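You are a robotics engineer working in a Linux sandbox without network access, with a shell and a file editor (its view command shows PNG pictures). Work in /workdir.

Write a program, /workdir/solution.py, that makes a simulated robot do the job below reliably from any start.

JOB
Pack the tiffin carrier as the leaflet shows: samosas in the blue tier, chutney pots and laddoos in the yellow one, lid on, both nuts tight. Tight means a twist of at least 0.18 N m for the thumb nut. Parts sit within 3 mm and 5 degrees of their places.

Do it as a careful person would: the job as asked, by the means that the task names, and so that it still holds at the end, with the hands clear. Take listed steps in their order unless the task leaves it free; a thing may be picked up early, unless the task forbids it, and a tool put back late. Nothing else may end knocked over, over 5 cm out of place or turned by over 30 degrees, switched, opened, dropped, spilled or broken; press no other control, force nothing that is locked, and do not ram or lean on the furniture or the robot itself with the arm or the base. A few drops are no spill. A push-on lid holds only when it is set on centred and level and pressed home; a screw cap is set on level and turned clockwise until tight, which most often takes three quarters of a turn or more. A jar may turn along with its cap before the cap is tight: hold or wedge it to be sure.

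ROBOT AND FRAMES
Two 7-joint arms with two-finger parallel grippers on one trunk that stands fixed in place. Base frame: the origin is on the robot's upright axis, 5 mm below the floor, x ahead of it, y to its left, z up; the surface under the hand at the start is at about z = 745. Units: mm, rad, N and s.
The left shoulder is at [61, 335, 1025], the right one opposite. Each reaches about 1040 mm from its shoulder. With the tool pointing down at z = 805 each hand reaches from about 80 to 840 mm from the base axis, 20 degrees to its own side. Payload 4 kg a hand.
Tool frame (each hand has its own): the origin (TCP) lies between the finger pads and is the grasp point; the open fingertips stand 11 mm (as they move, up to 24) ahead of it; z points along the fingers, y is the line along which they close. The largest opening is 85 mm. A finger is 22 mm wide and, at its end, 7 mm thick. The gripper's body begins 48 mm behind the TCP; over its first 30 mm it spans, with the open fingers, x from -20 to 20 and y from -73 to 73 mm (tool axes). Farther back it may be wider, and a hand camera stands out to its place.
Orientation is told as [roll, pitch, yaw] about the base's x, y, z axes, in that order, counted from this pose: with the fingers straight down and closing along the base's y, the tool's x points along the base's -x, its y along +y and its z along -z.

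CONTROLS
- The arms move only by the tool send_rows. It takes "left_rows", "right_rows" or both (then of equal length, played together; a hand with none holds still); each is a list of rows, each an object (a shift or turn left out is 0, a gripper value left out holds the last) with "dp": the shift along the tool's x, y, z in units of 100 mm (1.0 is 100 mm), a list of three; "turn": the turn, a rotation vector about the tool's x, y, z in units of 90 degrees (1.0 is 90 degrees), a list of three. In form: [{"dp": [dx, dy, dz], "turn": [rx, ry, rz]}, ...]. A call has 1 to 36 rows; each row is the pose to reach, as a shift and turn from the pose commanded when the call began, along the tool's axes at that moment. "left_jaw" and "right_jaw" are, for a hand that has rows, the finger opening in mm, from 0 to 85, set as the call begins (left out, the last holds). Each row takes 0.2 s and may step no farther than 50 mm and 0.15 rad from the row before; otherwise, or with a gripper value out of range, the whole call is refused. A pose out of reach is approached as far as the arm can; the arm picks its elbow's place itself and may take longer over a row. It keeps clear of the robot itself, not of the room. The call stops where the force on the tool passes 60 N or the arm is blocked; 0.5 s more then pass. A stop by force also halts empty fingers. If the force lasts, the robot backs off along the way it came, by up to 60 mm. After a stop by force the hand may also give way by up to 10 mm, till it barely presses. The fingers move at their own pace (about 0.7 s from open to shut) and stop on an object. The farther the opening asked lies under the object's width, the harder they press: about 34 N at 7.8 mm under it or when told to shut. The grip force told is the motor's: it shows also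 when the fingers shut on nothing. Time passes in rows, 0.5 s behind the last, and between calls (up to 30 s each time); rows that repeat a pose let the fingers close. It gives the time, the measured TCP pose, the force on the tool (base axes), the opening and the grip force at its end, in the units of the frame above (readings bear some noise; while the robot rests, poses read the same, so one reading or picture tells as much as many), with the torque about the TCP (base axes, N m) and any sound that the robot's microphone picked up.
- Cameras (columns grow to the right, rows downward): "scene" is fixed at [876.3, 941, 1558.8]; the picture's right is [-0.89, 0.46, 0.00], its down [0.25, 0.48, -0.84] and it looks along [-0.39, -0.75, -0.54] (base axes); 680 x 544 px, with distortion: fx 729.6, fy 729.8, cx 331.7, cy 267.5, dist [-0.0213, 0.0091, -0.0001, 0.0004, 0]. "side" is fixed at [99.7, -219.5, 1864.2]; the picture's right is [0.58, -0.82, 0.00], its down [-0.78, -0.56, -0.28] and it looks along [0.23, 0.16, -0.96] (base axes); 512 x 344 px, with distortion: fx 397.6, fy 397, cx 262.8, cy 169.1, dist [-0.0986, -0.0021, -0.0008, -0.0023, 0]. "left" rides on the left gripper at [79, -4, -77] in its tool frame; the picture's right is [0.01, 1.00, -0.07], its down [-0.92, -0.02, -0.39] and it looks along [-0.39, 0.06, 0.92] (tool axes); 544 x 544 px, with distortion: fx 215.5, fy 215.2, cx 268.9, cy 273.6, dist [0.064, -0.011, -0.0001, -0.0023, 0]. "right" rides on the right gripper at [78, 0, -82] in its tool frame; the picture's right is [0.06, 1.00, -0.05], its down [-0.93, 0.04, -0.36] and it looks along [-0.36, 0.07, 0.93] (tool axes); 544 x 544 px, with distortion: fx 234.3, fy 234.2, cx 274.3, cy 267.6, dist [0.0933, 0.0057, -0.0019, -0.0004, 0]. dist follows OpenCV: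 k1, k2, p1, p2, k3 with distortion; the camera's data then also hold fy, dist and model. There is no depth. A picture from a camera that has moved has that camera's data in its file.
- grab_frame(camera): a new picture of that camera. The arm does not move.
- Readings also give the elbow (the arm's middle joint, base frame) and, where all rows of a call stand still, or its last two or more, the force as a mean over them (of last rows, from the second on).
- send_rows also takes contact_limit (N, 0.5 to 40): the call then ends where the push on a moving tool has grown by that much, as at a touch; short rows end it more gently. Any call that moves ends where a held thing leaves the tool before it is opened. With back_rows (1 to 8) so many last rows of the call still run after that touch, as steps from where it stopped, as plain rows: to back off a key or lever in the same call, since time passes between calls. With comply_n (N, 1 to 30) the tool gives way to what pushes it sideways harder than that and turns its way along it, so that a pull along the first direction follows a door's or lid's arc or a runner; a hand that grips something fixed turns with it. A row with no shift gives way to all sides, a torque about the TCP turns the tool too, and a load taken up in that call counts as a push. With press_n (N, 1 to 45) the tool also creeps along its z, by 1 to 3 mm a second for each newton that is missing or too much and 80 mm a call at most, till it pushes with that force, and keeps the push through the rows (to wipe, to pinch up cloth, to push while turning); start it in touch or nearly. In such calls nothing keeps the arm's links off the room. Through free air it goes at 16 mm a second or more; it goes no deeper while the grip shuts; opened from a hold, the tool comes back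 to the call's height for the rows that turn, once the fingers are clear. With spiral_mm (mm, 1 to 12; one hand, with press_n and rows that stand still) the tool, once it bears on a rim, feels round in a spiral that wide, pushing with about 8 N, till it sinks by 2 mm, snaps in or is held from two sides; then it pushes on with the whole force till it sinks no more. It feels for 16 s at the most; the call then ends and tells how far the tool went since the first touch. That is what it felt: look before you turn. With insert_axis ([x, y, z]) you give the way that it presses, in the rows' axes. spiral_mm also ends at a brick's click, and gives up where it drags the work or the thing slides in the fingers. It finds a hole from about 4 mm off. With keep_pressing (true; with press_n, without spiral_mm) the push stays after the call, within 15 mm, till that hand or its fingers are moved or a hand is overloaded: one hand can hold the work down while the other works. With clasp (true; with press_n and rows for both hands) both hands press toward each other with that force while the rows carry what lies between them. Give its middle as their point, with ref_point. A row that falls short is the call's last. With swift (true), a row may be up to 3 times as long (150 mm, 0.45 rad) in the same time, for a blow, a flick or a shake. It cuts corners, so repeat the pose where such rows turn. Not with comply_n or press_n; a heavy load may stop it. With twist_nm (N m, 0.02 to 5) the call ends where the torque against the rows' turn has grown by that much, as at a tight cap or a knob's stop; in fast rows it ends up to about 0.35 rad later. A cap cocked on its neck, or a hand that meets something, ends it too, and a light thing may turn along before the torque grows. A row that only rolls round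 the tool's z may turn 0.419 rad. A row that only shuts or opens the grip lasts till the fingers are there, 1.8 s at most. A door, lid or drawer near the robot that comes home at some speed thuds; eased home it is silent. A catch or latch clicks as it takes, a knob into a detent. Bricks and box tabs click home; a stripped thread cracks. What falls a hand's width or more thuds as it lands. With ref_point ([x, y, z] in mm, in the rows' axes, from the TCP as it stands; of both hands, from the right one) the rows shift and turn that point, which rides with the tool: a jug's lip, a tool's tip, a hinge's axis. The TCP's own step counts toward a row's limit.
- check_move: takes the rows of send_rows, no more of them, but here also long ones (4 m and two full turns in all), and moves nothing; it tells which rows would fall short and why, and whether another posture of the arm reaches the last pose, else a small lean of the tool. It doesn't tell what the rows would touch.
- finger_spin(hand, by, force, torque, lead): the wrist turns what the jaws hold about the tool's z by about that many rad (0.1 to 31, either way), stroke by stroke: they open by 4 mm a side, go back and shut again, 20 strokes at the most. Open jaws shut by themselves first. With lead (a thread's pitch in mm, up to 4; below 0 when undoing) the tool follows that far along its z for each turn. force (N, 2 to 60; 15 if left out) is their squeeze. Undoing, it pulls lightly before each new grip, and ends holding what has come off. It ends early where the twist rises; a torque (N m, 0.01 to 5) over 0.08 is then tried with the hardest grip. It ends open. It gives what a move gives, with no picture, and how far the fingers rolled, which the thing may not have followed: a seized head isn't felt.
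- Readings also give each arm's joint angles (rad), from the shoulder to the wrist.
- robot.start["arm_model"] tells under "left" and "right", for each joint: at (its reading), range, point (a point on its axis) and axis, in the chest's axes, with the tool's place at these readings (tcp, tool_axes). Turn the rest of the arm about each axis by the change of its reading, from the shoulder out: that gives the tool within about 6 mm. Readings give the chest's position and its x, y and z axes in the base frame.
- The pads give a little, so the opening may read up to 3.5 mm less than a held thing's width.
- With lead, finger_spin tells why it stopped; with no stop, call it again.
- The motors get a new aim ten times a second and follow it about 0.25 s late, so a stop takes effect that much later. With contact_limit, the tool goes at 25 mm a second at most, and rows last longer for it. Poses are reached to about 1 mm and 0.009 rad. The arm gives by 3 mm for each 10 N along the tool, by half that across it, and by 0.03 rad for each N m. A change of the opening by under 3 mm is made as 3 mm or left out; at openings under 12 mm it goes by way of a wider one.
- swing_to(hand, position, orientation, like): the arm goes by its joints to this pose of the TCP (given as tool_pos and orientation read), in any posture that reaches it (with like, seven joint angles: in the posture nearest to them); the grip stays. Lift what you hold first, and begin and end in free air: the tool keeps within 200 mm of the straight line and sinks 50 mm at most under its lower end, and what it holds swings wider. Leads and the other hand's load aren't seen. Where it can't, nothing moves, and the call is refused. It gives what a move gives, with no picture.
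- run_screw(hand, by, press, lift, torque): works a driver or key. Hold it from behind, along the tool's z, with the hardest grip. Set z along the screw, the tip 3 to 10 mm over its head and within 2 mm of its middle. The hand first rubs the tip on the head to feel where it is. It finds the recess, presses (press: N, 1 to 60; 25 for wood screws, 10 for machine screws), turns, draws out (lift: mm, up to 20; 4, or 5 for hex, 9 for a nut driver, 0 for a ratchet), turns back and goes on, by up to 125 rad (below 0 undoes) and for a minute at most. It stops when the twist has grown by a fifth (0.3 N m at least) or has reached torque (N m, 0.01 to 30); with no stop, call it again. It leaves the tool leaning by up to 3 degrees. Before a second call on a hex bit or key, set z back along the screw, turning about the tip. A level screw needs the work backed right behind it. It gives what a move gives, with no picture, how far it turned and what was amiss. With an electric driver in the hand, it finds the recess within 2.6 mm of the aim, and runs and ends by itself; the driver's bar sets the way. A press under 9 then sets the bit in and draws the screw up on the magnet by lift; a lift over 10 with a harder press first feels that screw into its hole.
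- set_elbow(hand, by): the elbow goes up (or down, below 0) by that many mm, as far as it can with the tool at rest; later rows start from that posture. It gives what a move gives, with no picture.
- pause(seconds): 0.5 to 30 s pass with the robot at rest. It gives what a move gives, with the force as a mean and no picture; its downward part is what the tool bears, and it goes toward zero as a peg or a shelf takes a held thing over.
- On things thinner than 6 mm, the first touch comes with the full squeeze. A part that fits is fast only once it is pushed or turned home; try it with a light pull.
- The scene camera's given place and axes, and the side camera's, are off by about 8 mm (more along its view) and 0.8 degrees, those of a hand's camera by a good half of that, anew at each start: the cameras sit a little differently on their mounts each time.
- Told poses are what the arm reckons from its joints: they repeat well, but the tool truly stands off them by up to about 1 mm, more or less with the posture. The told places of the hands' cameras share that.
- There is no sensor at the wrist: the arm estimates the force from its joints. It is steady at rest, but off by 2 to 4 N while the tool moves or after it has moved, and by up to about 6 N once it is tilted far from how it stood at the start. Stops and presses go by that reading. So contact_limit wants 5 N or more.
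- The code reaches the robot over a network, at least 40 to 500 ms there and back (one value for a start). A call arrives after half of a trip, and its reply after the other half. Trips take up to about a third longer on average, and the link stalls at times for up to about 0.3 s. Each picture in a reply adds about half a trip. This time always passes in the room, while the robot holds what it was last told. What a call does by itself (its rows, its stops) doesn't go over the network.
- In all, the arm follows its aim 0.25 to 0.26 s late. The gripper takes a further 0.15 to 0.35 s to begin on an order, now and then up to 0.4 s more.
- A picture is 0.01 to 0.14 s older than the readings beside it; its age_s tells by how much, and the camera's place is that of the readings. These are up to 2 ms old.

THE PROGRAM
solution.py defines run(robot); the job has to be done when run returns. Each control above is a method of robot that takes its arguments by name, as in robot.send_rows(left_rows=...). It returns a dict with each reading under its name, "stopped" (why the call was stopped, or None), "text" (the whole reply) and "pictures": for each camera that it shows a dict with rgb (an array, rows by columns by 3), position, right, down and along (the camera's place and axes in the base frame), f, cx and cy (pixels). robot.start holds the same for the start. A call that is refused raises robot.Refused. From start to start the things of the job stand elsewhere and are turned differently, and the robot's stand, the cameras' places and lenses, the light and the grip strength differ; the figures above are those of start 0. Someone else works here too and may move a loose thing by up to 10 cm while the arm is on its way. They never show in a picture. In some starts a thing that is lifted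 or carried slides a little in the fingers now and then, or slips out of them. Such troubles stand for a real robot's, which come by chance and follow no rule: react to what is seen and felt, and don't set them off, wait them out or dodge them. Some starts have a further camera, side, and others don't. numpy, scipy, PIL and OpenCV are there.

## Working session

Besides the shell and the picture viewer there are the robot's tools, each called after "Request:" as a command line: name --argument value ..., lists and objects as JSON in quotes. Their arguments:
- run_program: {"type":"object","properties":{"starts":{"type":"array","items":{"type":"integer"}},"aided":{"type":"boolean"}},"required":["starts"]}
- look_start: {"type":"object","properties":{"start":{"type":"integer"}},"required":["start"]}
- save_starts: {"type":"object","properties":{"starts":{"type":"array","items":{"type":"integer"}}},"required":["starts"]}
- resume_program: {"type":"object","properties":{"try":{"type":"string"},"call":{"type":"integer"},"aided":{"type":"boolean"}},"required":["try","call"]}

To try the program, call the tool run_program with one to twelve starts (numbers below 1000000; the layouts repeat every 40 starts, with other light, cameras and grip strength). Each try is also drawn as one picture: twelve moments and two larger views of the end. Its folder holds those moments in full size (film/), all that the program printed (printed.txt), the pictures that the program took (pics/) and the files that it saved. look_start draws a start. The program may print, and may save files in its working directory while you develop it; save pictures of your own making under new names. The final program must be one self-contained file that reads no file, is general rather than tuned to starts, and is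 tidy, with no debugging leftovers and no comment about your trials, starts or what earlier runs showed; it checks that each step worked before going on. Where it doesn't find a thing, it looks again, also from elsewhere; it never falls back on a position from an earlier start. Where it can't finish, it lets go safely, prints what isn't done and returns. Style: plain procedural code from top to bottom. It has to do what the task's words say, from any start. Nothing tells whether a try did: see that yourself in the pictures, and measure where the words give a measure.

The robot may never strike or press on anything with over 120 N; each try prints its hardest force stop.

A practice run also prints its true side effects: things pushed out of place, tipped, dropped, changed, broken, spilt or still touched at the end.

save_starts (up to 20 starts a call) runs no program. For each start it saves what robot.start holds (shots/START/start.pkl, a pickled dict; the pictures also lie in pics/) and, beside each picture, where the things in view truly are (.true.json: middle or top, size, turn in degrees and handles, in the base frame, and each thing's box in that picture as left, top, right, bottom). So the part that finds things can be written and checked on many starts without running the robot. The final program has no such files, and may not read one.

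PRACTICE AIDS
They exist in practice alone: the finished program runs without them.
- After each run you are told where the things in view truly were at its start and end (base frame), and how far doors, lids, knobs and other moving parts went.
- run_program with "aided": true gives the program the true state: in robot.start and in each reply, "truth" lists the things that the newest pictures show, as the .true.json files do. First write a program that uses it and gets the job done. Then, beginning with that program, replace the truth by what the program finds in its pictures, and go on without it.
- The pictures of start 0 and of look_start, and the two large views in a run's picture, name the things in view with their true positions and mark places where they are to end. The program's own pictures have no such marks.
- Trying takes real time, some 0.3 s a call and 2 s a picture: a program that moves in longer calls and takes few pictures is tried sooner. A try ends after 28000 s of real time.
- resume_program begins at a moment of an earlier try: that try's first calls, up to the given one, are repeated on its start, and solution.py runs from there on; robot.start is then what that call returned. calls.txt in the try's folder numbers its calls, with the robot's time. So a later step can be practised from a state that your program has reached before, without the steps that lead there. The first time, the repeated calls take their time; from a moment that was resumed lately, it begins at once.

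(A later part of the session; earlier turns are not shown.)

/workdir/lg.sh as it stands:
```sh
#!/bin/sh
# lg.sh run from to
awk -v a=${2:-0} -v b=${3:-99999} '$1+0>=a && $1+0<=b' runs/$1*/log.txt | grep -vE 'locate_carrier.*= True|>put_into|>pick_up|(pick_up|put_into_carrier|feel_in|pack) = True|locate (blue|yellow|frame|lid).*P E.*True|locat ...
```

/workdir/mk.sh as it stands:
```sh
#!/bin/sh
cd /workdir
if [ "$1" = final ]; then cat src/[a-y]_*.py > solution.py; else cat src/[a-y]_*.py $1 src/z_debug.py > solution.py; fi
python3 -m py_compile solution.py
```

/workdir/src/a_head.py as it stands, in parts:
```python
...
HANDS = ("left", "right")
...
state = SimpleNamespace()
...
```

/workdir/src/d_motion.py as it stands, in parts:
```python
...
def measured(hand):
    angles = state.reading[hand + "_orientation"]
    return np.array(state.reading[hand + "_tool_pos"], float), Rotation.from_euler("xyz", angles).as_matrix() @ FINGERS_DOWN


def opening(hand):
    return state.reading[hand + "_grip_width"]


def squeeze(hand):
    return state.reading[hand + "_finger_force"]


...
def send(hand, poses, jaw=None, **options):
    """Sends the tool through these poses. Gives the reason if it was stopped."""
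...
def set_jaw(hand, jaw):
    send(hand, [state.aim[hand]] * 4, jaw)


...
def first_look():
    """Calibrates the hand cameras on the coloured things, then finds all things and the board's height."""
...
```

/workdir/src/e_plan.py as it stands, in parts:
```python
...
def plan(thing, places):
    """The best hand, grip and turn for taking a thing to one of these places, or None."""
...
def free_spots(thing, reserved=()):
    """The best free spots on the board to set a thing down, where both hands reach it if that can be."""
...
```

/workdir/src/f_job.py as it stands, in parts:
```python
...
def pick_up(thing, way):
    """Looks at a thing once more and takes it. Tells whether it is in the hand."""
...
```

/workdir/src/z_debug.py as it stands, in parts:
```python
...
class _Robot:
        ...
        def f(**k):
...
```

```bash
cd /workdir; grep -ho "inspect [a-z]* samosa.*REL.*" runs/015*/log.txt | sed 's/= None.*REL//'; cat > fl.sh <<'E'
#!/bin/sh
./lg.sh $1 $2 $3 400 | sed -e "s/{'\(left\|right\)_jaw': \([0-9.]*\)} \[[^]]*\] F \[[^]]*\] T [-0-9.]*/jaw \2/; s/^\([0-9]*\) [0-9]* /\1 /; s/{'contact_limit': \([0-9]*\)}/lim\1/; s/; the commanded.*//" | cut -c1-${4:-150}
E
chmod +x fl.sh; ./fl.sh 015_start7 205 262 | grep -v "P E"
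```

```text
inspect right samosa  aim[-0.3  0.2 -7. ] fall[-0.2  1.5  8.3]
inspect right samosa  aim[ 0.6 -0.5 -7. ] fall[-0.6  1.5  7.9]
inspect right samosa  aim[ 0.6  0.2 -7.1] fall[-2.2  0.9  7.4]
inspect right samosa  aim[ 0.  -0.  -7.4] fall[-1.4  1.5  8.1]
inspect right samosa  aim[ 0.2  0.5 -7.6] fall[0.3 0.6 8.1]
inspect right samosa  aim[  0.2   0.4 -10.5] fall[-2.3  1.2 10.6]
inspect right samosa  aim[ 0.3  0.1 -7. ] fall[0.8 0.2 7.2]
inspect right samosa  aim[ 0.2  0.2 -7.8] fall[-1.2  1.3  8.2]
inspect right samosa  aim[ 0.7 -0.  -9.5] fall[0.8 0.4 9.9]
inspect right samosa  aim[ -0.   -0.5 -11.3] fall[-0.4  1.5 11.8]
inspect right samosa  aim[-0.6 -0.2 -6.8] fall[-1.2  1.4  6.4]
inspect right samosa  aim[-0.4 -0.3 -7.4] fall[-0.5  1.2  8.1]
207 p63 locate pot[321.1 -43. 743.5] y3.1 t0.0 s0.83 E[-0.9 -0. 0.4 0. 0. ] [2] = True 
209 p63 . r lim6 [321.1, -41.2, 783.9] F [0.5, -0.3, 1.1] T 0.13 w 55.3 0.1 
210 p63 . r jaw 38.9 w 39.5 0.0 heard: crack STOP 4 (right hand): the held thing left the tool
211 p63 . r jaw 47.2 w 47.1 0.0 
212 p63 . r jaw 37.5 w 37.2 0.1 
213 p63 . r jaw 47.2 w 47.1 0.1 
214 p63 . r jaw 36.1 w 36.5 0.5 
215 p63 . r jaw 47.2 w 47.1 0.0 
216 p63 . r jaw 34.7 w 35.5 2.1 
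217 p63 . r jaw 55.2 w 55.3 0.2 
218 p63 pick_up = False 
218 p63 plan pot[321.1 -43. 743.5] y3.1 t0.0 s0.83 E[-0.9 -0. 0.4 0. 0. ] [2] = way(right c13 pot lean0.00 to yellow[562.8 -72.2 795.5]) 
222 p65 locate pot[321.1 -44.2 742.3] y-12.2 t10.6 s0.63 E[-0.3 -0.3 -1.1 0. 0. ] [2] = True 
222 p65 pick_up = False 
222 p65 plan pot[321.1 -44.2 742.3] y-12.2 t10.6 s0.63 E[-0.3 -0.3 -1.1 0. 0. ] [8] = way(right c19 pot lean0.07 to board[335. -31. 743.2]) 
226 p67 locate pot[321.1 -44.2 742.3] y-12.2 t10.6 s0.63 E[-0.3 -0.3 -1.1 0. 0. ] [2] = False 
226 p67 locate pot[320.7 -43.3 738.7] y-13.0 t0.0 s0.62 E[-0.3 -2.3 -4.4 0. 0. ] [1] = True 
226 p67 pick_up = False 
226 p67 plan pot[320.7 -43.3 738.7] y-13.0 t0.0 s0.62 E[-0.3 -2.3 -4.4 0. 0. ] [2] = way(right c22 pot lean0.00 to yellow[562.8 -72.2 795.5]) 
230 p69 locate pot[320.9 -43.4 743.1] y4.3 t10.5 s0.60 E[-0.6 0.4 -0.2 0. 0. ] [2] = True 
230 p69 pick_up = False 
230 p69 plan pot[303.1 189.7 743.2] y-3.7 t0.0 s0.82 E[0.1 -0.3 0.1 0. 0. ] [2] = way(left c29 pot lean0.00 to yellow[484.2 -33. 795.5]) 
235 p71 locate pot[303. 190.3 743.7] y0.8 t0.0 s0.87 E[0. 0.3 0.6 0. 0. ] [2] = True 
237 p71 . l lim6 [302.8, 191.4, 783.7] F [-1.3, -0.1, 0.8] T 0.1 w 55.3 0.0 
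238 p71 . l jaw 38.9 w 40.1 4.9 
243 p73 fit_in_hand left [2] = True pot[488.6 18.9 872.1] y-60.2 t0.2 s0.84 E[0.6 -0.2 1. 0. 0. ] in[0.4 0.4 40.4]
244 p73 >feel_in way(left c29 pot lean0.00 to yellow[484.2 -32.7 795.3]) [484.1 -32.2 835.7] 9.01799585281581
248 p73 settle left [484.1 -32.2 848.8] 0.0 = None e[-0.3 0.2 0.4] [2.7 0.9 -6.5]
249 p73 . l lim5 [483.9, -32.8, 839.7] F [0.6, -0.9, -0.9] T 0.14 w 40.1 4.5 
250 p73 . l lim6 [484.3, -32.3, 835.5] F [-0.3, -0.3, 3.3] T 0.04 w 40.1 4.6 
251 p73 . l jaw 47.2 w 47.7 0.1 
256 p75 locate pot[483.7 -32.1 794.9] y-56.6 t0.0 s0.73 E[-0.3 -0.1 0.8 0. 0. ] [2] = True 
256 p75 inspect left pot = None [0.6 -0.3 -0.5]P REL aim[0.3 0. 0.4] fall[-1. 0.3 0.2]
256 p75 plan pot[320.9 -43.4 743.1] y4.3 t10.5 s0.60 E[-0.6 0.4 -0.2 0. 0. ] [8] = way(left c12 pot lean0.00 to board[335. -31. 743.2]) 
260 p77 locate pot[320.6 -38.7 742.5] y9.3 t10.5 s0.55 E[0.1 -0.5 -0.9 0. 0. ] [2] = True 
260 p77 pick_up = False 
260 p77 plan pot[320.6 -38.7 742.5] y9.3 t10.5 s0.55 E[0.1 -0.5 -0.9 0. 0. ] [8] = way(right c16 pot lean0.00 to board[335. -31. 743.2]) 
```

```bash
cd /workdir; for r in 015_start1 015_start9 014_start1; do echo $r; ./fl.sh $r 1 999 | grep -B4 -A1 crack | head -24; done; echo;  for r in 014_start0 015_start4 015_start7 015_start9; do ./fl.sh $r 1 999 | grep -E "plan|jaw|>pack" | awk '/>pack/{printf "\n%s: ",$4} /jaw/{ if ($9>0.9 && $9<15) printf "%s/%s/%s ",$6,$8,$9}' | grep -E "^(sam|pot|lad)" | cut -c1-400; done
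```

```text
015_start1
015_start9
014_start1

samosa: 41.9/44.1/4.4 41.9/44.1/3.3 41.9/44.1/4.7 41.9/44.1/3.8 
pot: 38.3/40.8/5.8 38.3/40.8/7.5 
laddoo: 33.1/34.5/3.0 32.5/33.6/1.9 31.3/33.3/4.8 31.8/34.5/3.8 
samosa: 44.4/46.0/5.5 44.4/46.0/6.2 44.4/46.0/7.0 44.4/46.0/5.8 
pot: 40.6/42.4/5.8 40.6/42.4/6.2 
laddoo: 35.1/43.9/1.1 34.2/36.8/13.1 
samosa: 42.5/44.5/5.3 42.5/44.5/4.7 42.5/44.5/6.3 42.5/44.8/4.0 
pot: 34.7/35.5/2.1 38.9/40.1/4.9 
samosa: 41.0/46.1/2.1 39.9/41.6/6.8 47.0/47.2/1.1 36.2/36.5/1.3 40.4/41.9/6.5 40.9/41.9/5.6 47.0/47.2/1.0 36.8/37.1/3.4 36.8/40.0/12.2 
```

```bash
cd /workdir; ./fl.sh 015_start1 100 999 140 | grep -v "P E" | awk '/>pack samosa/{f=1} f' | grep -vE "settle|inspect" | head -60
```

```text
227 p46 >pack samosa
227 p46 plan samosa[474.5 -128.8 755.8] y118.4 t0.0 s0.96 E[0.8 0.4 -0.4 0.4 0. ] [4] = way(right c58 samosa lean0.00 to blue[621.3 -60.6 76
231 p48 locate samosa[474.1 -128.9 755.3] y118.3 t0.0 s0.96 E[0.3 0.3 -0.9 0.3 0. ] [2] = True 
233 p48 . r lim6 [470.8, -122.5, 782.6] F [0.2, -0.1, -0.4] T 0.04 w 59.8 0.1 
234 p48 . r jaw 41.9 w 42.7 2.5 
235 p48 . r jaw 49.8 w 50.4 0.1 
236 p48 . r jaw 41.1 w 44.1 0.1 STOP 4 (right hand): the held thing left the tool
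237 p48 . r jaw 49.8 w 50.0 0.1 
238 p48 . r jaw 39.7 w 39.9 0.6 
239 p48 . r jaw 49.8 w 50.0 0.2 
240 p48 . r jaw 38.3 w 38.5 1.8 
241 p48 . r jaw 59.8 w 60.5 0.0 
242 p48 pick_up = False 
242 p48 plan samosa[474.1 -128.9 755.3] y118.3 t0.0 s0.96 E[0.3 0.3 -0.9 0.3 0. ] [4] = way(right c63 samosa lean0.00 to blue[555.1 -2.5 767
246 p50 locate samosa[473.7 -128.4 752.8] y118.7 t12.1 s0.72 E[-0.8 2. -3.7 0.7 0. ] [2] = True 
246 p50 pick_up = False 
246 p50 plan samosa[473.7 -128.4 752.8] y118.7 t12.1 s0.72 E[-0.8 2. -3.7 0.7 0. ] [8] = way(right c44 samosa lean0.21 to board[476. -122. 7
250 p52 locate samosa[472.3 -125.8 755.4] y120.4 t6.9 s0.69 E[-1.7 1.1 -0.9 2.4 0. ] [2] = True 
250 p52 pick_up = False 
250 p52 plan samosa[472.3 -125.8 755.4] y120.4 t6.9 s0.69 E[-1.7 1.1 -0.9 2.4 0. ] [8] = way(left c45 samosa lean0.12 to board[476. -122. 75
255 p54 locate samosa[472. -124.6 755.3] y118.4 t18.8 s0.66 E[-0.5 0.4 -1.5 0.4 0. ] [2] = True 
255 p54 pick_up = False 
255 p54 plan samosa[460.7 81.6 755.8] y89.5 t0.0 s0.93 E[-0.2 -0.5 -0.4 0.5 0. ] [4] = way(right c57 samosa lean0.00 to blue[617.3 1.6 767.8
260 p56 locate samosa[460.6 82. 755.3] y89.4 t0.0 s0.94 E[-0.4 0. -0.9 0.4 0. ] [2] = True 
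262 p56 . r lim6 [455.1, 79.0, 783.4] F [-0.3, -0.7, 1.0] T 0.18 w 60.5 0.0 
263 p56 . r jaw 41.9 w 41.6 4.2 
268 p58 fit_in_hand right [2] = True samosa[650.8 4.1 899.3] y48.3 t0.1 s0.78 E[-0.2 0.5 -0.9 -0.7 0. ] in[-0.2 -5.6 29.1]
273 p58 . r lim5 [611.6, 3.1, 803.9] F [-0.6, -0.2, 0.5] T 0.12 w 41.6 4.1 
274 p58 . r jaw 49.8 w 50.0 0.1 
279 p60 locate samosa[615.5 2.7 766.5] y48.7 t0.0 s0.88 E[-0.5 1.1 -1.7 -0.3 0. ] [2] = True 
279 p60 plan samosa[472. -124.6 755.3] y118.4 t18.8 s0.66 E[-0.5 0.4 -1.5 0.4 0. ] [8] = way(right c38 samosa lean0.16 to board[476. -122. 7
283 p62 locate samosa[471.5 -124.1 756. ] y117.9 t19.4 s0.60 E[-0.6 1. -0.8 -0.1 0. ] [2] = True 
285 p62 . r lim6 [481.6, -129.1, 782.2] F [-0.1, -1.7, 0.6] T 0.2 w 59.8 0.0 
286 p62 . r jaw 41.9 w 42.3 2.1 
287 p62 . r jaw 49.8 w 50.0 0.1 
288 p62 . r jaw 40.9 w 40.9 0.1 STOP 4 (right hand): the held thing left the tool
289 p62 . r jaw 49.8 w 49.7 0.1 
290 p62 . r jaw 39.5 w 39.5 0.0 
291 p62 . r jaw 49.8 w 49.7 0.0 
292 p62 . r jaw 38.1 w 37.4 0.3 
293 p62 . r jaw 59.8 w 59.5 0.0 
294 p62 pick_up = False 
294 p62 plan samosa[471.5 -124.1 756. ] y117.9 t19.4 s0.60 E[-0.6 1. -0.8 -0.1 0. ] [8] = way(right c43 samosa lean0.19 to board[460. 70. 75
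298 p64 locate samosa[471.5 -124.1 756. ] y117.9 t19.4 s0.60 E[-1.9 0.8 -0.8 -3.1 2. ] [2] = False 
298 p64 locate samosa[479.5 -127.3 740.7] y122.4 t15.1 s0.92 E[6.8 -0.9 -15.9 1.4 2. ] [1] = True 
298 p64 pick_up = False 
298 p64 plan samosa[479.5 -127.3 740.7] y122.4 t15.1 s0.92 E[6.8 -0.9 -15.9 1.4 2. ] [8] = way(right c90 samosa lean0.07 to board[460. 70. 7
302 p66 locate samosa[479.5 -127.3 740.7] y122.4 t15.1 s0.92 E[6.8 -0.9 -15.9 1.4 2. ] [2] = False 
302 p66 locate samosa[479.5 -127.3 740.7] y122.4 t15.1 s0.92 E[6.8 -0.9 -15.9 1.4 2. ] [1] = False 
308 p69 look_round right [479.5 -127.3 740.7] = [3] 
308 p69 locate samosa[479.5 -127.3 740.7] y122.4 t15.1 s0.92 E[6.8 -0.9 -15.9 1.4 2. ] [3] = False 
308 p69 forget samosa[479.5 -127.3 740.7] y122.4 t15.1 s0.92 E[6.8 -0.9 -15.9 1.4 2. ] = None 
308 p69 pick_up = False 
308 p69 plan samosa[491.2 158.2 754.5] y69.6 t0.0 s0.94 E[0. 0.7 -1.7 -0.4 0. ] [3] = way(right c109 samosa lean0.00 to blue[621.2 -60.2 767
312 p71 locate samosa[490.9 157.9 755.9] y69.4 t0.0 s0.92 E[-0.3 0.4 -0.3 -0.6 0. ] [2] = True 
314 p71 . r lim6 [493.3, 163.8, 784.6] F [-1.1, -1.1, 0.4] T 0.05 w 59.5 0.1 
315 p71 . r jaw 41.9 w 42.7 3.6 
320 p73 fit_in_hand right [2] = True samosa[554.4 -102.9 900.1] y-160.6 t0.1 s0.94 E[-0.5 0.8 -0.1 0.4 0. ] in[1.5 6.4 29.3]
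323 p73 . r lim5 [615.7, -63.3, 804.1] F [-1.2, 0.2, 0.8] T 0.12 w 42.7 3.1 
324 p73 . r jaw 49.8 w 50.0 0.1 
```

```bash
cd /workdir; ./fl.sh 015_start9 60 999 140 | grep -v "P E" | awk '/>pack samosa/{f=1} f' | grep -vE "settle" | head -75 | grep -v plan
```

```text
92 p34 >pack samosa
96 p36 locate samosa[300.3 -49.8 745. ] y108.7 t0.0 s0.91 E[-0.5 0.4 0.1 -0.3 0. ] [2] = True 
98 p36 . r lim6 [295.5, -54.4, 773.5] F [1.2, -0.8, 0.3] T 0.14 w 57.6 0.1 
99 p36 . r jaw 41.0 w 46.1 2.1 STOP 4 (right hand): the held thing left the tool
100 p36 . r jaw 47.0 w 47.2 0.6 
101 p36 . r jaw 39.9 w 41.6 6.8 
106 p38 fit_in_hand right [2] = True samosa[366.5 -175.9 881.7] y59.5 t0.3 s0.82 E[-0.7 0.9 -0.1 0.5 0. ] in[-0.5 5.6 28.7]
110 p38 . r lim5 [435.9, -153.2, 792.7] F [1.8, -0.7, -1.3] T 0.19 w 41.6 5.7 
111 p38 . r jaw 47.0 w 46.7 0.1 
116 p40 locate samosa[440.2 -155. 757.6] y57.9 t0.0 s0.88 E[0.2 0.6 0.7 0.9 0. ] [2] = True 
116 p40 inspect right samosa = None [0.9 -1.9 0.4]- REL aim[-0.6 -0.2 -6.8] fall[-1.2 1.4 6.4]
116 p40 >nudge samosa[440.2 -155. 757.6] y57.9 t0.0 s0.88 E[0.2 0.6 0.7 0.9 0. ] 
121 p41 . r lim5 [434.6, -154.8, 794.1] F [1.3, 0.1, -1.6] T 0.17 w 44.0 0.1 
122 p41 . r jaw 36.8 w 36.8 0.0 
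126 p41 . r jaw 41.8 w 41.9 0.1 
131 p43 locate samosa[440.4 -155.4 756.9] y58.4 t0.0 s0.84 E[-0.7 0.3 0.1 0.4 0. ] [2] = True 
131 p43 inspect right samosa = None [1.6 -1.7 -0.3]-
131 p43 nudge = False 
131 p43 >nudge samosa[440.4 -155.4 756.9] y58.4 t0.0 s0.84 E[-0.7 0.3 0.1 0.4 0. ] 
135 p44 . r lim5 [434.7, -155.2, 794.8] F [2.3, -0.2, 0.3] T 0.01 w 44.8 0.3 
136 p44 . r jaw 36.8 w 36.8 0.3 
140 p44 . r jaw 41.8 w 41.9 0.0 
145 p46 locate samosa[440.3 -155.2 756.7] y58.6 t0.0 s0.87 E[-0.8 0.5 -0.1 0.6 0. ] [2] = True 
145 p46 inspect right samosa = None [1.4 -1.5 -0. ]P
145 p46 nudge = True 
149 p48 locate samosa[554.5 1.7 744.6] y100.7 t0.0 s0.83 E[-0.7 1.1 -0.3 -0.3 0. ] [2] = True 
151 p48 . r lim6 [559.6, -0.1, 772.8] F [0.8, -0.6, 0.5] T 0.21 w 56.8 0.1 
152 p48 . r jaw 40.4 w 40.3 0.1 STOP 4 (right hand): the held thing left the tool
153 p48 . r jaw 47.0 w 47.2 0.2 
154 p48 . r jaw 39.0 w 39.2 0.7 
155 p48 . r jaw 47.0 w 47.2 1.1 
156 p48 . r jaw 37.6 w 37.1 0.1 
157 p48 . r jaw 47.0 w 47.2 0.0 
158 p48 . r jaw 36.2 w 36.5 1.3 
159 p48 . r jaw 57.0 w 57.3 0.2 
160 p48 pick_up = False 
164 p50 locate samosa[553.3 2.4 741.2] y98.7 t19.7 s0.65 E[2.4 0.9 -4.3 -2.3 0. ] [2] = True 
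164 p50 pick_up = False 
168 p52 locate samosa[553.3 2.4 741.2] y98.7 t19.7 s0.65 E[2.4 0.9 -4.3 -2.3 0. ] [2] = False 
168 p52 locate samosa[542.5 5.8 736.2] y90.6 t53.6 s0.95 E[-3.9 2.8 -12.8 -10.4 0. ] [1] = True 
168 p52 pick_up = False 
172 p54 locate samosa[542.5 5.8 736.2] y90.6 t53.6 s0.95 E[-3.9 2.8 -12.8 -10.4 0. ] [2] = False 
172 p54 locate samosa[547.3 11.4 733.2] y91.9 t49.7 s0.71 E[-0.7 6.1 -15.3 -9.1 0. ] [1] = True 
172 p54 pick_up = False 
176 p56 locate samosa[240.7 -132. 745.2] y65.5 t0.0 s0.92 E[-0.8 0.5 0.3 0.5 0. ] [2] = True 
178 p56 . r lim6 [243.0, -126.6, 773.1] F [2.7, -0.6, 0.2] T 0.17 w 57.3 0.0 
179 p56 . r jaw 40.4 w 41.9 6.5 
184 p58 fit_in_hand right [2] = True samosa[353.8 -175.5 881.5] y-1.8 t0.2 s0.92 E[-1. 0.4 -0.4 -0.8 0. ] in[-0.4 -6.4 28.5]
188 p58 . r lim5 [406.8, -81.0, 792.7] F [0.0, -1.5, -0.7] T 0.08 w 41.9 5.9 
189 p58 . r jaw 47.0 w 46.7 0.0 
194 p60 locate samosa[401.8 -81.9 756.2] y1.4 t0.0 s0.88 E[-0.1 -0.2 -0.7 0.4 0. ] [2] = True 
194 p60 inspect right samosa = None [1.4 -1.5 0.1]P [-1.2 -0.4 -0.7]P REL aim[-0.4 -0.3 -7.4] fall[-0.5 1.2 8.1]
198 p62 locate samosa[550.6 1.7 741.7] y97.1 t30.4 s0.71 E[1.5 0.2 -4.6 -3.9 0. ] [2] = True 
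198 p62 pick_up = False 
202 p64 locate samosa[553.4 1.8 742. ] y100.0 t18.2 s0.66 E[2.4 0.9 -3.4 -1. 0. ] [2] = True 
202 p64 pick_up = False 
207 p66 locate samosa[553.4 1.8 742. ] y100.0 t18.2 s0.66 E[2.4 0.9 -3.4 -1. 0. ] [2] = False 
207 p66 locate samosa[554.7 2.2 740. ] y98.5 t17.7 s0.82 E[-2.4 2.3 -5.4 -2.5 0. ] [1] = True 
207 p66 pick_up = False 
211 p68 locate samosa[554.7 2.2 740. ] y98.5 t17.7 s0.82 E[-2.4 2.3 -5.4 -2.5 0. ] [2] = False 
211 p68 locate samosa[555.3 -3.4 736.9] y103.9 t27.4 s0.85 E[-2.7 -1.4 -9.1 2.9 0. ] [1] = True 
211 p68 pick_up = False 
```

```bash
cd /workdir; mkdir -p x; cat > x/soft.py <<'E'


def init(robot):
    state.__dict__.update(robot=robot, reading=robot.start, resting=set(), white={}, scale=1.02, board=750.0,
                          correction={hand: np.zeros((4, 3)) for hand in HANDS}, things=[], stack=[], held=None,
                          setbacks=0, give={}, carrier_lost=False, random=np.random.default_rng(0))
    state.aim = {hand: measured(hand) for hand in HANDS}
OUT=[]
def close_on(hand, grip):
    far=state.far; o=[]; best=0
    for d in np.arange(0.5,7.6,0.7):
        r=[]
        for k in range(3):
            set_jaw(hand, grip.width+13 if far else max(grip.width-d+3.1, grip.width+1))
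            s=send(hand,[state.aim[hand]]*5,grip.width-d); c='C' if 'crack' in state.reading['text'] else ''
            if s: send(hand,[state.aim[hand]]*2)
            r.append('%.1f%s%s'%(squeeze(hand),'L' if s else '',c)); best=max(best,squeeze(hand))
        o.append('%.1f(%.1f):'%(d,grip.width-opening(hand))+','.join(r))
        if best>3 and squeeze(hand)<0.3*best: break
    OUT.append('%s %s %s '%(grip.name,hand[0],'far' if far else 'near')+' '.join(o))
    set_jaw(hand,grip.take)
def run(robot):
    init(robot); first_look(); state.back = max(t.p[0] for t in state.things) + 45
    for kind in ('samosa','laddoo','pot'):
        for i,t in enumerate([t for t in state.things if t.kind==kind]):
            state.far=i%2; n=len(OUT)
            for _ in range(3):
                w=plan(t,free_spots(t))
                if w and len(OUT)==n: pick_up(t,w)
    open('out.txt','w').write('\n'.join(OUT)+'\n')
E
./mk.sh x/soft.py
```

```text
(no output)
```

Request:
run_program --starts '[1,9]'

```text
start 1: the program ran to its end; ended at 879 s after 497 calls; force stops 0; side effects: tiffin samosa broken; tiffin samosa broken; tiffin samosa broken; tiffin samosa broken; tiffin pot broken; tiffin pot broken; picture: runs/016_start1/film.png
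truly, at the start (base frame, mm): tiffin frame middle [645.0, -99.0, 811.0], turned -85.0 degrees; blue tier middle [700.0, -450.0, 777.0], turned -176.0 degrees; yellow tier middle [670.0, 224.0, 777.0], turned -4.0 degrees; samosa middle [466.0, 78.0, 767.0], turned -121.0 degrees; samosa middle [487.0, -37.0, 767.0], turned -140.0 degrees; samosa middle [471.0, -124.0, 767.0], turned 28.0 degrees; samosa middle [470.0, -216.0, 767.0], turned -141.0 degrees; chutney pot middle [554.0, 135.0, 772.0], turned -83.0 degrees; laddoo middle [526.0, 326.0, 765.0], turned 171.0 degrees; chutney pot middle [431.0, 180.0, 772.0], turned -36.0 degrees; laddoo middle [428.0, 276.0, 772.0], turned -144.0 degrees; tiffin lid middle [478.0, -338.0, 776.0], turned -159.0 degrees; thumb nut middle [527.0, 48.0, 763.0], turned 72.0 degrees; thumb nut middle [751.0, -81.0, 763.0], turned -89.0 degrees; grey pastry board middle [591.0, -88.0, 752.0], turned -90.0 degrees
truly, at the end (base frame, mm): tiffin frame middle [645.0, -99.0, 811.0], turned -85.0 degrees; blue tier middle [700.0, -450.0, 777.0], turned -176.0 degrees; yellow tier middle [670.0, 224.0, 777.0], turned -4.0 degrees; samosa middle [466.0, 79.0, 767.0], turned -121.0 degrees; samosa middle [488.0, -38.0, 767.0], turned -140.0 degrees; samosa middle [470.0, -123.0, 767.0], turned 28.0 degrees; samosa middle [469.0, -217.0, 767.0], turned -141.0 degrees; chutney pot middle [601.0, 79.0, 772.0], turned -84.0 degrees; laddoo middle [526.0, 326.0, 765.0], turned 171.0 degrees; chutney pot middle [431.0, 180.0, 772.0], turned -36.0 degrees; laddoo middle [428.0, 276.0, 772.0], turned -145.0 degrees; tiffin lid middle [478.0, -338.0, 776.0], turned -159.0 degrees; thumb nut middle [527.0, 48.0, 763.0], turned 72.0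 degrees; thumb nut middle [751.0, -81.0, 763.0], turned -89.0 degrees; grey pastry board middle [591.0, -88.0, 752.0], turned -90.0 degrees
cpu 27 {'pick_up!': 11}

start 9: the program ran to its end; ended at 1020 s after 540 calls; force stops 0; side effects: tiffin samosa broken; tiffin samosa broken; tiffin samosa broken; tiffin samosa broken; picture: runs/016_start9/film.png
truly, at the start (base frame, mm): tiffin frame middle [421.0, -118.0, 797.0], turned -106.0 degrees; blue tier middle [289.0, -413.0, 765.0], turned -79.0 degrees; yellow tier middle [556.0, -421.0, 765.0], turned 82.0 degrees; samosa middle [299.0, -45.0, 755.0], turned 19.0 degrees; samosa middle [551.0, -3.0, 755.0], turned 131.0 degrees; samosa middle [236.0, -133.0, 755.0], turned 95.0 degrees; samosa middle [266.0, -224.0, 755.0], turned -159.0 degrees; chutney pot middle [296.0, 86.0, 761.0], turned -101.0 degrees; laddoo middle [341.0, 249.0, 760.0], turned -145.0 degrees; chutney pot middle [261.0, 13.0, 761.0], turned 139.0 degrees; laddoo middle [268.0, 282.0, 760.0], turned -69.0 degrees; tiffin lid middle [489.0, 203.0, 764.0], turned 90.0 degrees; thumb nut middle [551.0, -251.0, 752.0], turned 45.0 degrees; thumb nut middle [370.0, -237.0, 752.0], turned 83.0 degrees; grey pastry board middle [390.0, -105.0, 741.0], turned -88.0 degrees; tiffin carrier leaflet middle [750.0, -91.0, 877.0], turned -87.0 degrees
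truly, at the end (base frame, mm): tiffin frame middle [421.0, -118.0, 797.0], turned -106.0 degrees; blue tier middle [289.0, -413.0, 765.0], turned -79.0 degrees; yellow tier middle [556.0, -421.0, 765.0], turned 82.0 degrees; samosa middle [299.0, -44.0, 755.0], turned 19.0 degrees; samosa middle [550.0, -3.0, 755.0], turned 130.0 degrees; samosa middle [235.0, -134.0, 755.0], turned 95.0 degrees; samosa middle [265.0, -225.0, 756.0], turned -159.0 degrees; chutney pot middle [296.0, 86.0, 761.0], turned -101.0 degrees; laddoo middle [340.0, 250.0, 760.0], turned -148.0 degrees; chutney pot middle [260.0, 14.0, 761.0], turned 138.0 degrees; laddoo middle [267.0, 283.0, 760.0], turned -72.0 degrees; tiffin lid middle [489.0, 202.0, 764.0], turned 90.0 degrees; thumb nut middle [551.0, -251.0, 752.0], turned 45.0 degrees; thumb nut middle [370.0, -237.0, 752.0], turned 83.0 degrees; grey pastry board middle [390.0, -105.0, 741.0], turned -88.0 degrees
cpu 28 {'pick_up!': 13}
```

```bash
cd /workdir; cat runs/016*/out.txt
```

```text
samosa r near 0.5(0.4):0.8,0.4,0.6 1.2(1.4):0.6,0.6,0.8 1.9(1.1):1.6,1.7,0.1L 2.6(2.8):0.1,0.1,0.0 3.3(2.8):0.1,0.0,0.0 4.0(3.9):0.0,0.0,0.1 4.7(4.9):0.0,0.1,0.1 5.4(4.9):0.2,0.0,0.0 6.1(5.6):0.0,0.1,0.0 6.8(6.7):0.0,0.6,0.4 7.5(7.4):0.2,0.6,0.8
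samosa r far 0.5(-0.0):0.3,0.1,0.1 1.2(1.1):0.2,0.2,0.3 1.9(1.8):0.8,0.7,0.4 2.6(2.1):1.1,0.9,1.0 3.3(4.2):1.3,1.2,3.5 4.0(4.2):3.3,3.7,2.1 4.7(4.6):2.2,3.7,1.3 5.4(6.0):3.1,1.8,4.7 6.1(5.6):4.6,2.5,1.9 6.8(7.4):2.2,4.9,2.8 7.5(7.7):2.3,2.4,4.3
samosa r near 0.5(-0.0):0.0,0.6,0.0 1.2(1.1):0.7,0.4,0.4 1.9(1.8):0.7,0.6,0.9 2.6(2.1):0.9,0.4,0.3 3.3(2.8):1.2,0.0L,0.0 4.0(4.2):0.0,0.1,0.0 4.7(4.9):0.1,0.1,0.0 5.4(4.9):0.0,0.0,0.0 6.1(5.6):0.1,0.1,0.0 6.8(7.0):0.1,0.0,0.1 7.5(7.7):0.3,0.2,0.3
samosa r far 0.5(0.4):0.0,0.4,0.2 1.2(1.4):1.0,0.2,0.4 1.9(1.8):1.8,0.0L,0.0 2.6(2.5):0.1,0.1,0.1 3.3(3.9):0.0,0.0,0.0 4.0(3.9):0.1,0.0,0.1 4.7(4.6):0.1,0.0,0.2 5.4(5.6):0.1,0.2,0.1 6.1(5.6):0.0,0.1,0.1 6.8(6.7):0.6,0.0,0.1 7.5(8.4):0.8,2.5,2.4
laddoo l near 0.5(0.3):0.1,0.0,0.1 1.2(0.6):0.6,0.3,0.3 1.9(1.0):1.8,1.0,1.1 2.6(2.1):8.2,8.7,9.4 3.3(1.7):5.6,9.7,5.3 4.0(4.2):0.0L,0.0,0.2
pot l near 0.5(0.4):0.1,0.2,0.1 1.2(0.7):1.4,1.0,0.5 1.9(0.7):2.7,4.4,2.2 2.6(2.1):0.1LC,0.0,0.0
pot l far 0.5(0.4):0.0,0.0,0.0 1.2(0.4):1.7,1.6,0.8 1.9(2.1):0.0LC,0.1,0.1 2.6(2.1):0.0,0.1,0.0 3.3(3.2):0.0,0.0,0.0 4.0(3.5):1.8,0.8,1.2 4.7(3.9):2.3,1.5,3.7 5.4(4.9):5.2,6.3,0.1L
samosa r near 0.5(0.4):1.2,0.4,0.3 1.2(0.7):1.7,1.1,1.3 1.9(2.3):2.6,2.8,8.2 2.6(2.6):10.4,4.7,10.8 3.3(2.3):11.0,4.8,6.8 4.0(3.6):7.2,8.0,0.0L
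samosa r far 0.5(0.4):0.8,0.6,0.6 1.2(0.7):2.0,1.6,1.2 1.9(2.3):3.2,2.6,6.9 2.6(2.6):9.8,4.7,10.1 3.3(3.1):0.1L,0.0,0.0
samosa r near 0.5(-0.1):0.0,0.4,0.0 1.2(0.4):1.2,1.3,0.5 1.9(1.0):2.1,7.9,3.2 2.6(1.5):4.9,11.3,3.8 3.3(3.1):5.8,7.2,0.2L
samosa r far 0.5(-0.1):0.2,0.0,0.0 1.2(0.7):1.2,1.1,0.7 1.9(1.0):2.0,1.8,3.4 2.6(2.6):4.6,3.6,10.1 3.3(2.0):6.6,13.1,5.1 4.0(3.6):0.5L,0.4,0.0
laddoo l near 0.5(0.6):0.9,0.1,0.2 1.2(0.6):0.2,2.5,1.6 1.9(0.6):4.5,3.1L,1.9 2.6(1.1):8.9L,8.6,4.7L 3.3(1.1):12.0L,10.6,10.5 4.0(1.1):15.5,11.0,10.5 4.7(1.4):15.3,18.1,19.4 5.4(1.4):25.5,20.4,19.8 6.1(1.7):26.4,28.0,28.1 6.8(1.7):28.1,28.6,28.8 7.5(2.2):34.3,38.2,37.0
laddoo l far 0.5(1.1):0.1,0.0,0.0 1.2(0.6):0.3,0.0,0.1 1.9(1.1):1.8,1.5,0.5 2.6(1.1):3.4,6.3,2.9L 3.3(1.4):11.3L,10.3,10.4 4.0(1.4):15.8,11.8,9.9 4.7(1.7):15.3,18.0,18.8 5.4(1.7):19.2,18.8,19.3 6.1(2.2):25.5,28.2,28.7 6.8(2.2):29.1,28.6,27.4 7.5(2.2):34.9,37.6,35.6
pot l near 0.5(0.4):0.6,0.2,0.1 1.2(0.4):3.3,1.9,1.7 1.9(0.7):4.1,6.8,6.0L 2.6(0.7):7.8,8.9,8.7 3.3(0.7):14.3,12.5,10.5 4.0(1.0):15.3,17.7,18.9 4.7(1.0):19.6,19.7,19.2 5.4(1.5):25.2,28.0,26.2 6.1(1.5):28.1,27.9,29.1 6.8(1.5):34.7,36.4,36.4 7.5(2.0):37.7,38.4,39.0
pot l far 0.5(0.4):0.3,0.7,0.2 1.2(0.4):2.8,2.1,0.9 1.9(0.7):4.8L,6.9,3.7 2.6(0.7):6.4,8.1,8.5 3.3(1.0):9.1,9.7,9.8 4.0(1.0):15.5,17.5,12.8 4.7(1.5):22.0,19.9,20.0 5.4(1.5):25.6,21.0,26.3 6.1(1.5):28.0,28.9,28.5 6.8(2.0):35.4,31.3,36.2 7.5(2.0):38.0,37.7,38.7
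```

```bash
cd /workdir; ls runs/015_start{1,9}/ | tr '\n' ' '; grep -h "left the tool" runs/016*/log.txt | sed -e 's/\[.*\] T [-0-9.]*//; s/(.*//' | cut -c1-90 | head -24; python3 - <<'E'
import re
for s in (1,9):
    t=[float(l.split()[1]) for l in open(f'/workdir/runs/016_start{s}/calls.txt')]
    print([round(b-a,1) for a,b in zip(t[44:75],t[45:76])])
E
```

```text
runs/015_start1/: calls.txt dbg.pkl film film.png log.txt pics printed.txt solution.py state_227.pkl state_80.pkl  runs/015_start9/: calls.txt dbg.pkl film film.png log.txt pics printed.txt solution.py state_39.pkl state_92.pkl 62 112 p20   . r {'right_jaw': 45.0}  w 45.8 0.0 stopped in row 5 
223 396 p24   . r {'right_jaw': 43.6}  w 44.1 0.1 stopped in row 5 
287 510 p26   . r {'right_jaw': 45.0}  w 46.5 0.0 stopped in row 5 
384 687 p30   . l {'left_jaw': 33.4}  w 33.2 0.0 stopped in row 5 
430 759 p38   . l {'left_jaw': 40.8}  w 41.3 0.0 heard: crack stopped in row 5 
458 806 p40   . l {'left_jaw': 41.5}  w 41.3 0.2 heard: crack stopped in row 5 
493 872 p40   . l {'left_jaw': 38.0}  w 38.8 0.1 stopped in row 5 
81 161 p20   . r {'right_jaw': 39.9}  w 40.3 0.1 stopped in row 5 
117 232 p22   . r {'right_jaw': 40.6}  w 41.3 0.0 stopped in row 5 
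161 310 p24   . r {'right_jaw': 40.6}  w 40.8 0.7 stopped in row 5 
203 390 p26   . r {'right_jaw': 39.9}  w 40.3 0.1 stopped in row 5 
238 455 p30   . l {'left_jaw': 33.1}  w 34.4 3.1 stopped in row 5 
243 463 p30   . l {'left_jaw': 32.4}  w 36.0 2.0 stopped in row 5 
248 471 p30   . l {'left_jaw': 32.4}  w 35.2 2.1 stopped in row 5 
251 476 p30   . l {'left_jaw': 31.7}  w 33.6 12.0 stopped in row 5 
333 626 p36   . l {'left_jaw': 32.4}  w 39.7 1.7 stopped in row 5 
336 631 p36   . l {'left_jaw': 31.7}  w 37.1 1.9 stopped in row 5 
408 766 p40   . l {'left_jaw': 38.8}  w 40.0 7.6 stopped in row 5 
484 905 p44   . l {'left_jaw': 38.8}  w 47.2 0.1 stopped in row 5 
[1.6, 1.4, 1.6, 1.3, 1.6, 1.4, 1.5, 1.4, 1.6, 1.3, 1.6, 1.4, 1.5, 1.8, 1.6, 1.7, 1.9, 1.0, 1.3, 1.8, 1.4, 1.5, 1.4, 1.6, 1.3, 2.0, 1.4, 1.7, 1.4, 2.0, 1.3]
[1.9, 1.7, 1.5, 1.7, 1.5, 1.6, 1.5, 1.7, 1.5, 1.7, 1.5, 1.7, 1.5, 1.7, 1.5, 1.6, 1.5, 1.7, 1.9, 1.7, 1.7, 1.7, 1.5, 1.7, 1.9, 2.1, 1.9, 2.1, 1.5, 1.9, 1.9]
```

```bash
cd /workdir; python3 - <<'E'
s=open('x/soft.py').read()
a=s.index('def close_on'); b=s.index('def run')
s=s[:a]+'''def close_on(hand, grip):
    o=[]; p,R=state.aim[hand]
    if not OUT:
        r=state.robot.check_move(**{hand+'_rows':[{}]}); print(list(r.keys()))
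    for d in (1.2,1.8,2.4,3.0,3.6):
        set_jaw(hand, grip.width+13 if state.far else max(grip.width-d+3.1, grip.width+1)); t0=state.reading['clock']; r=[]
        for k in range(6):
            s=send(hand,[(p+[0,0,0.02*(k%2)+0.02],R)],grip.width-d if k==0 else None); c='C' if 'crack' in state.reading['text'] else ''
            r.append('%.1f/%.1f%s%s'%(grip.width-opening(hand),squeeze(hand),'L' if s else '',c))
            if k==0: r[0]='t%.2f '%(state.reading['clock']-t0)+r[0]
        o.append(' %.1f: '%d+' '.join(r))
        if d>2 and squeeze(hand)<.25: break
    OUT.append('%s %s %s\\n'%(grip.name,hand[0],'far' if state.far else 'near')+'\\n'.join(o))
    set_jaw(hand,grip.take)
'''+s[b:].replace("if t.kind==kind])","if t.kind==kind][:2])").replace("state.far=i%2","state.far=1-i%2")
open('x/soft2.py','w').write(s)
E
./mk.sh x/soft2.py
```

```text
(no output)
```

Request:
run_program --starts '[1,9]' --aided true

```text
start 1: the program ran to its end; ended at 326 s after 245 calls; force stops 0; side effects: tiffin pot broken; tiffin laddoo broken; tiffin pot broken; picture: runs/017_start1/film.png
truly, at the start (base frame, mm): tiffin frame middle [645.0, -99.0, 811.0], turned -85.0 degrees; blue tier middle [700.0, -450.0, 777.0], turned -176.0 degrees; yellow tier middle [670.0, 224.0, 777.0], turned -4.0 degrees; samosa middle [466.0, 78.0, 767.0], turned -121.0 degrees; samosa middle [487.0, -37.0, 767.0], turned -140.0 degrees; samosa middle [471.0, -124.0, 767.0], turned 28.0 degrees; samosa middle [470.0, -216.0, 767.0], turned -141.0 degrees; chutney pot middle [554.0, 135.0, 772.0], turned -83.0 degrees; laddoo middle [526.0, 326.0, 765.0], turned 171.0 degrees; chutney pot middle [431.0, 180.0, 772.0], turned -36.0 degrees; laddoo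 middle [428.0, 276.0, 772.0], turned -144.0 degrees; tiffin lid middle [478.0, -338.0, 776.0], turned -159.0 degrees; thumb nut middle [527.0, 48.0, 763.0], turned 72.0 degrees; thumb nut middle [751.0, -81.0, 763.0], turned -89.0 degrees; grey pastry board middle [591.0, -88.0, 752.0], turned -90.0 degrees
truly, at the end (base frame, mm): tiffin frame middle [645.0, -99.0, 811.0], turned -85.0 degrees; blue tier middle [700.0, -450.0, 777.0], turned -176.0 degrees; yellow tier middle [670.0, 224.0, 777.0], turned -4.0 degrees; samosa middle [492.0, 130.0, 767.0], turned -121.0 degrees; samosa middle [487.0, -37.0, 767.0], turned -140.0 degrees; samosa middle [471.0, -123.0, 767.0], turned 28.0 degrees; samosa middle [470.0, -216.0, 767.0], turned -141.0 degrees; chutney pot middle [555.0, 135.0, 772.0], turned -83.0 degrees; laddoo middle [526.0, 326.0, 765.0], turned 171.0 degrees; chutney pot middle [431.0, 180.0, 772.0], turned -35.0 degrees; laddoo middle [428.0, 276.0, 772.0], turned -144.0 degrees; tiffin lid middle [478.0, -338.0, 776.0], turned -159.0 degrees; thumb nut middle [527.0, 48.0, 763.0], turned 72.0 degrees; thumb nut middle [751.0, -81.0, 763.0], turned -89.0 degrees; grey pastry board middle [591.0, -88.0, 752.0], turned -90.0 degrees; tiffin carrier leaflet middle [939.0, 24.0, 872.0], turned -76.0 degrees
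['stopped', 'text', 'every row is in reach', 'truth', 'pictures']
cpu 24 {'pick_up!': 10}

start 9: the program ran to its end; ended at 425 s after 309 calls; force stops 0; side effects: none; picture: runs/017_start9/film.png
truly, at the start (base frame, mm): tiffin frame middle [421.0, -118.0, 797.0], turned -106.0 degrees; blue tier middle [289.0, -413.0, 765.0], turned -79.0 degrees; yellow tier middle [556.0, -421.0, 765.0], turned 82.0 degrees; samosa middle [299.0, -45.0, 755.0], turned 19.0 degrees; samosa middle [551.0, -3.0, 755.0], turned 131.0 degrees; samosa middle [236.0, -133.0, 755.0], turned 95.0 degrees; samosa middle [266.0, -224.0, 755.0], turned -159.0 degrees; chutney pot middle [296.0, 86.0, 761.0], turned -101.0 degrees; laddoo middle [341.0, 249.0, 760.0], turned -145.0 degrees; chutney pot middle [261.0, 13.0, 761.0], turned 139.0 degrees; laddoo middle [268.0, 282.0, 760.0], turned -69.0 degrees; tiffin lid middle [489.0, 203.0, 764.0], turned 90.0 degrees; thumb nut middle [551.0, -251.0, 752.0], turned 45.0 degrees; thumb nut middle [370.0, -237.0, 752.0], turned 83.0 degrees; grey pastry board middle [390.0, -105.0, 741.0], turned -88.0 degrees; tiffin carrier leaflet middle [750.0, -91.0, 877.0], turned -87.0 degrees
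truly, at the end (base frame, mm): tiffin frame middle [421.0, -118.0, 797.0], turned -106.0 degrees; blue tier middle [289.0, -413.0, 765.0], turned -79.0 degrees; yellow tier middle [556.0, -421.0, 765.0], turned 82.0 degrees; samosa middle [299.0, -45.0, 755.0], turned 18.0 degrees; samosa middle [550.0, -3.0, 755.0], turned 131.0 degrees; samosa middle [236.0, -133.0, 755.0], turned 95.0 degrees; samosa middle [266.0, -224.0, 755.0], turned -159.0 degrees; chutney pot middle [296.0, 85.0, 761.0], turned -101.0 degrees; laddoo middle [341.0, 250.0, 760.0], turned -146.0 degrees; chutney pot middle [261.0, 13.0, 761.0], turned 139.0 degrees; laddoo middle [268.0, 282.0, 760.0], turned -69.0 degrees; tiffin lid middle [489.0, 203.0, 764.0], turned 90.0 degrees; thumb nut middle [551.0, -251.0, 752.0], turned 45.0 degrees; thumb nut middle [370.0, -237.0, 752.0], turned 83.0 degrees; grey pastry board middle [390.0, -105.0, 741.0], turned -88.0 degrees
['stopped', 'text', 'every row is in reach', 'truth', 'pictures']
cpu 26 {'pick_up!': 7}
```

```bash
cd /workdir; cat runs/017*/out.txt
```

```text
samosa r far
 1.2: t1.20 0.4/0.3 0.4/0.3 0.4/0.0 0.4/0.0 0.4/0.2 0.4/0.2
 1.8: t1.10 1.4/0.8 1.4/0.6 1.4/1.0 1.4/0.1 1.4/0.1 1.4/0.7
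 2.4: t1.30 2.1/0.9 2.1/1.3 2.1/1.2 2.1/1.1 2.1/1.6 2.1/0.5
 3.0: t1.20 2.8/1.6 2.8/1.8 2.8/1.7 2.8/1.3 2.8/1.2 2.8/1.9
 3.6: t1.40 3.9/2.8 3.9/2.4 3.9/2.5 3.9/1.9 3.9/2.5 3.9/2.6
samosa r near
 1.2: t1.20 1.4/0.1 1.4/0.2 1.4/0.1 1.4/0.0 1.4/0.0 1.4/0.0
 1.8: t1.30 2.1/0.0 2.1/0.0 2.1/0.1 2.1/0.1 2.1/0.0 2.1/0.0
 2.4: t1.30 2.1/0.0 2.1/0.1 2.1/0.1 2.1/0.0 2.1/0.1 2.1/0.0
laddoo l near
 1.2: t1.30 0.6/1.0 0.6/0.9 0.6/1.0 0.6/1.1 0.6/0.6 0.6/0.5
 1.8: t1.30 1.0/3.1 1.0/2.2 1.0/2.4 1.0/2.2 1.0/1.8 1.0/1.9
 2.4: t1.20 1.4/3.7 1.4/4.0 1.4/4.2 1.4/4.3 1.4/4.2 1.4/3.7
 3.0: t1.30 1.4/5.3 1.4/4.9 1.4/4.8 1.4/4.5 1.4/4.9 1.4/4.7
 3.6: t1.00 2.8/26.4 3.8/0.1L 3.8/0.1 3.8/0.0 3.8/0.1 3.8/0.0
pot l far
 1.2: t1.20 0.4/0.8 0.4/0.4 0.4/0.5 0.4/0.2 0.4/0.5 0.4/0.6
 1.8: t1.30 0.7/2.4 0.7/2.7 0.7/3.0 0.7/2.7 0.7/3.0 0.7/2.7
 2.4: t1.20 3.5/43.6 1.8/0.0LC 1.8/0.1 1.8/0.0 1.8/0.1 1.8/0.1
pot l near
 1.2: t1.30 0.4/2.0 0.4/1.1 0.4/1.4 0.4/1.8 0.4/1.5 0.4/1.0
 1.8: t1.20 0.7/3.1 0.7/2.7 0.7/3.2 0.7/3.4 0.7/3.8 0.7/3.3
 2.4: t1.10 3.9/51.4 1.8/1.0LC 1.8/0.0 1.8/0.0 1.8/0.0 1.8/0.3
 3.0: t1.30 3.2/0.1 3.2/0.2 3.2/0.2 3.2/0.1 3.2/0.7 3.2/0.2
samosa r far
 1.2: t1.30 0.4/0.6 0.4/1.4 0.4/0.6 0.4/0.7 0.4/1.2 0.4/0.3
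 1.8: t1.30 1.0/2.1 1.0/1.8 1.0/1.7 1.0/2.6 1.0/2.1 1.0/1.9
 2.4: t1.50 1.5/3.6 1.5/3.2 1.5/3.7 1.5/3.1 1.5/3.8 1.5/3.6
 3.0: t1.30 2.0/5.5 2.0/4.9 2.0/4.6 2.0/4.9 2.0/4.8 2.0/5.4
 3.6: t1.30 2.0/5.8 2.0/5.7 2.0/6.4 2.0/6.5 2.0/6.1 2.0/5.7
samosa r near
 1.2: t1.30 0.4/1.3 0.4/0.5 0.4/0.5 0.4/0.6 0.4/1.1 0.4/0.9
 1.8: t1.40 1.0/1.9 1.0/3.0 1.0/2.5 1.0/2.4 1.0/1.9 1.0/2.5
 2.4: t1.40 1.5/3.5 1.5/3.1 1.5/3.7 1.5/3.9 1.5/4.0 1.5/3.1
 3.0: t1.40 1.5/4.7 1.5/5.2 1.5/5.2 1.5/4.8 1.5/4.9 1.5/4.3
 3.6: t1.50 2.0/5.8 2.0/6.2 2.0/5.3 2.0/6.1 2.0/5.6 2.0/6.2
laddoo l far
 1.2: t1.50 0.6/0.5 0.6/0.0 0.6/0.4 0.6/0.3 0.6/0.0 0.6/0.1
 1.8: t1.30 0.6/2.5 0.6/2.7 0.6/3.0 0.6/2.6 0.6/2.3 0.6/2.5
 2.4: t1.40 1.1/5.1 1.1/4.8 1.1/5.4 1.1/5.1 1.1/5.0 1.1/5.8
 3.0: t1.30 1.1/6.8 1.1/7.3 1.1/6.8 1.1/7.0 1.1/7.1 1.1/6.4
 3.6: t1.40 1.1/8.8 1.1/8.5 1.1/8.3 1.1/8.2 1.1/8.8 1.1/8.4
laddoo l near
 1.2: t1.40 0.6/2.1 0.6/2.0 0.6/2.3 0.6/2.2 0.6/2.2 0.6/2.2
 1.8: t1.40 0.6/4.7 0.6/4.7 0.6/4.8 0.6/4.0 0.6/4.8 0.6/4.8
 2.4: t1.40 0.6/7.1 0.6/6.4 0.6/6.5 0.6/7.0 0.6/6.6 0.6/7.1
 3.0: t1.30 0.6/8.2 0.6/8.5 0.6/8.5 0.6/8.8 0.6/8.7 0.6/8.6
 3.6: t1.40 1.1/13.7 1.1/13.9 1.1/13.5 1.1/14.1 1.1/14.3 1.1/14.2
pot l far
 1.2: t1.30 0.4/3.1 0.4/3.0 0.4/2.6 0.4/3.5 0.4/3.4 0.4/3.2
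 1.8: t1.30 0.7/6.2 0.7/5.8 0.7/6.1 0.7/5.7 0.7/6.1 0.7/5.7
 2.4: t1.30 0.7/7.6 0.7/6.9 0.7/7.2 0.7/6.8 0.7/7.4 0.7/7.4
 3.0: t2.10 0.7/9.4 0.7/8.8 0.7/10.0 0.7/8.8 0.7/9.2 0.7/9.2
 3.6: t1.40 1.0/14.9 1.0/14.4 1.0/14.2 1.0/15.3 1.0/15.1 1.0/14.8
pot l near
 1.2: t1.40 0.4/3.0 0.4/2.7 0.4/2.6 0.4/3.2 0.4/2.9 0.4/3.0
 1.8: t1.40 0.7/5.6 0.7/5.0 0.7/5.1 0.7/5.4 0.7/5.6 0.7/5.3
 2.4: t1.30 0.7/6.9 0.7/6.6 0.7/6.8 0.7/6.9 0.7/7.1 0.7/7.0
 3.0: t1.10 0.7/8.3 0.7/8.4 0.7/9.3 0.7/8.5 0.7/8.0 0.7/8.9
 3.6: t1.10 1.0/14.6 1.0/14.9 1.0/14.0 1.0/14.6 1.0/14.2 1.0/14.5
```

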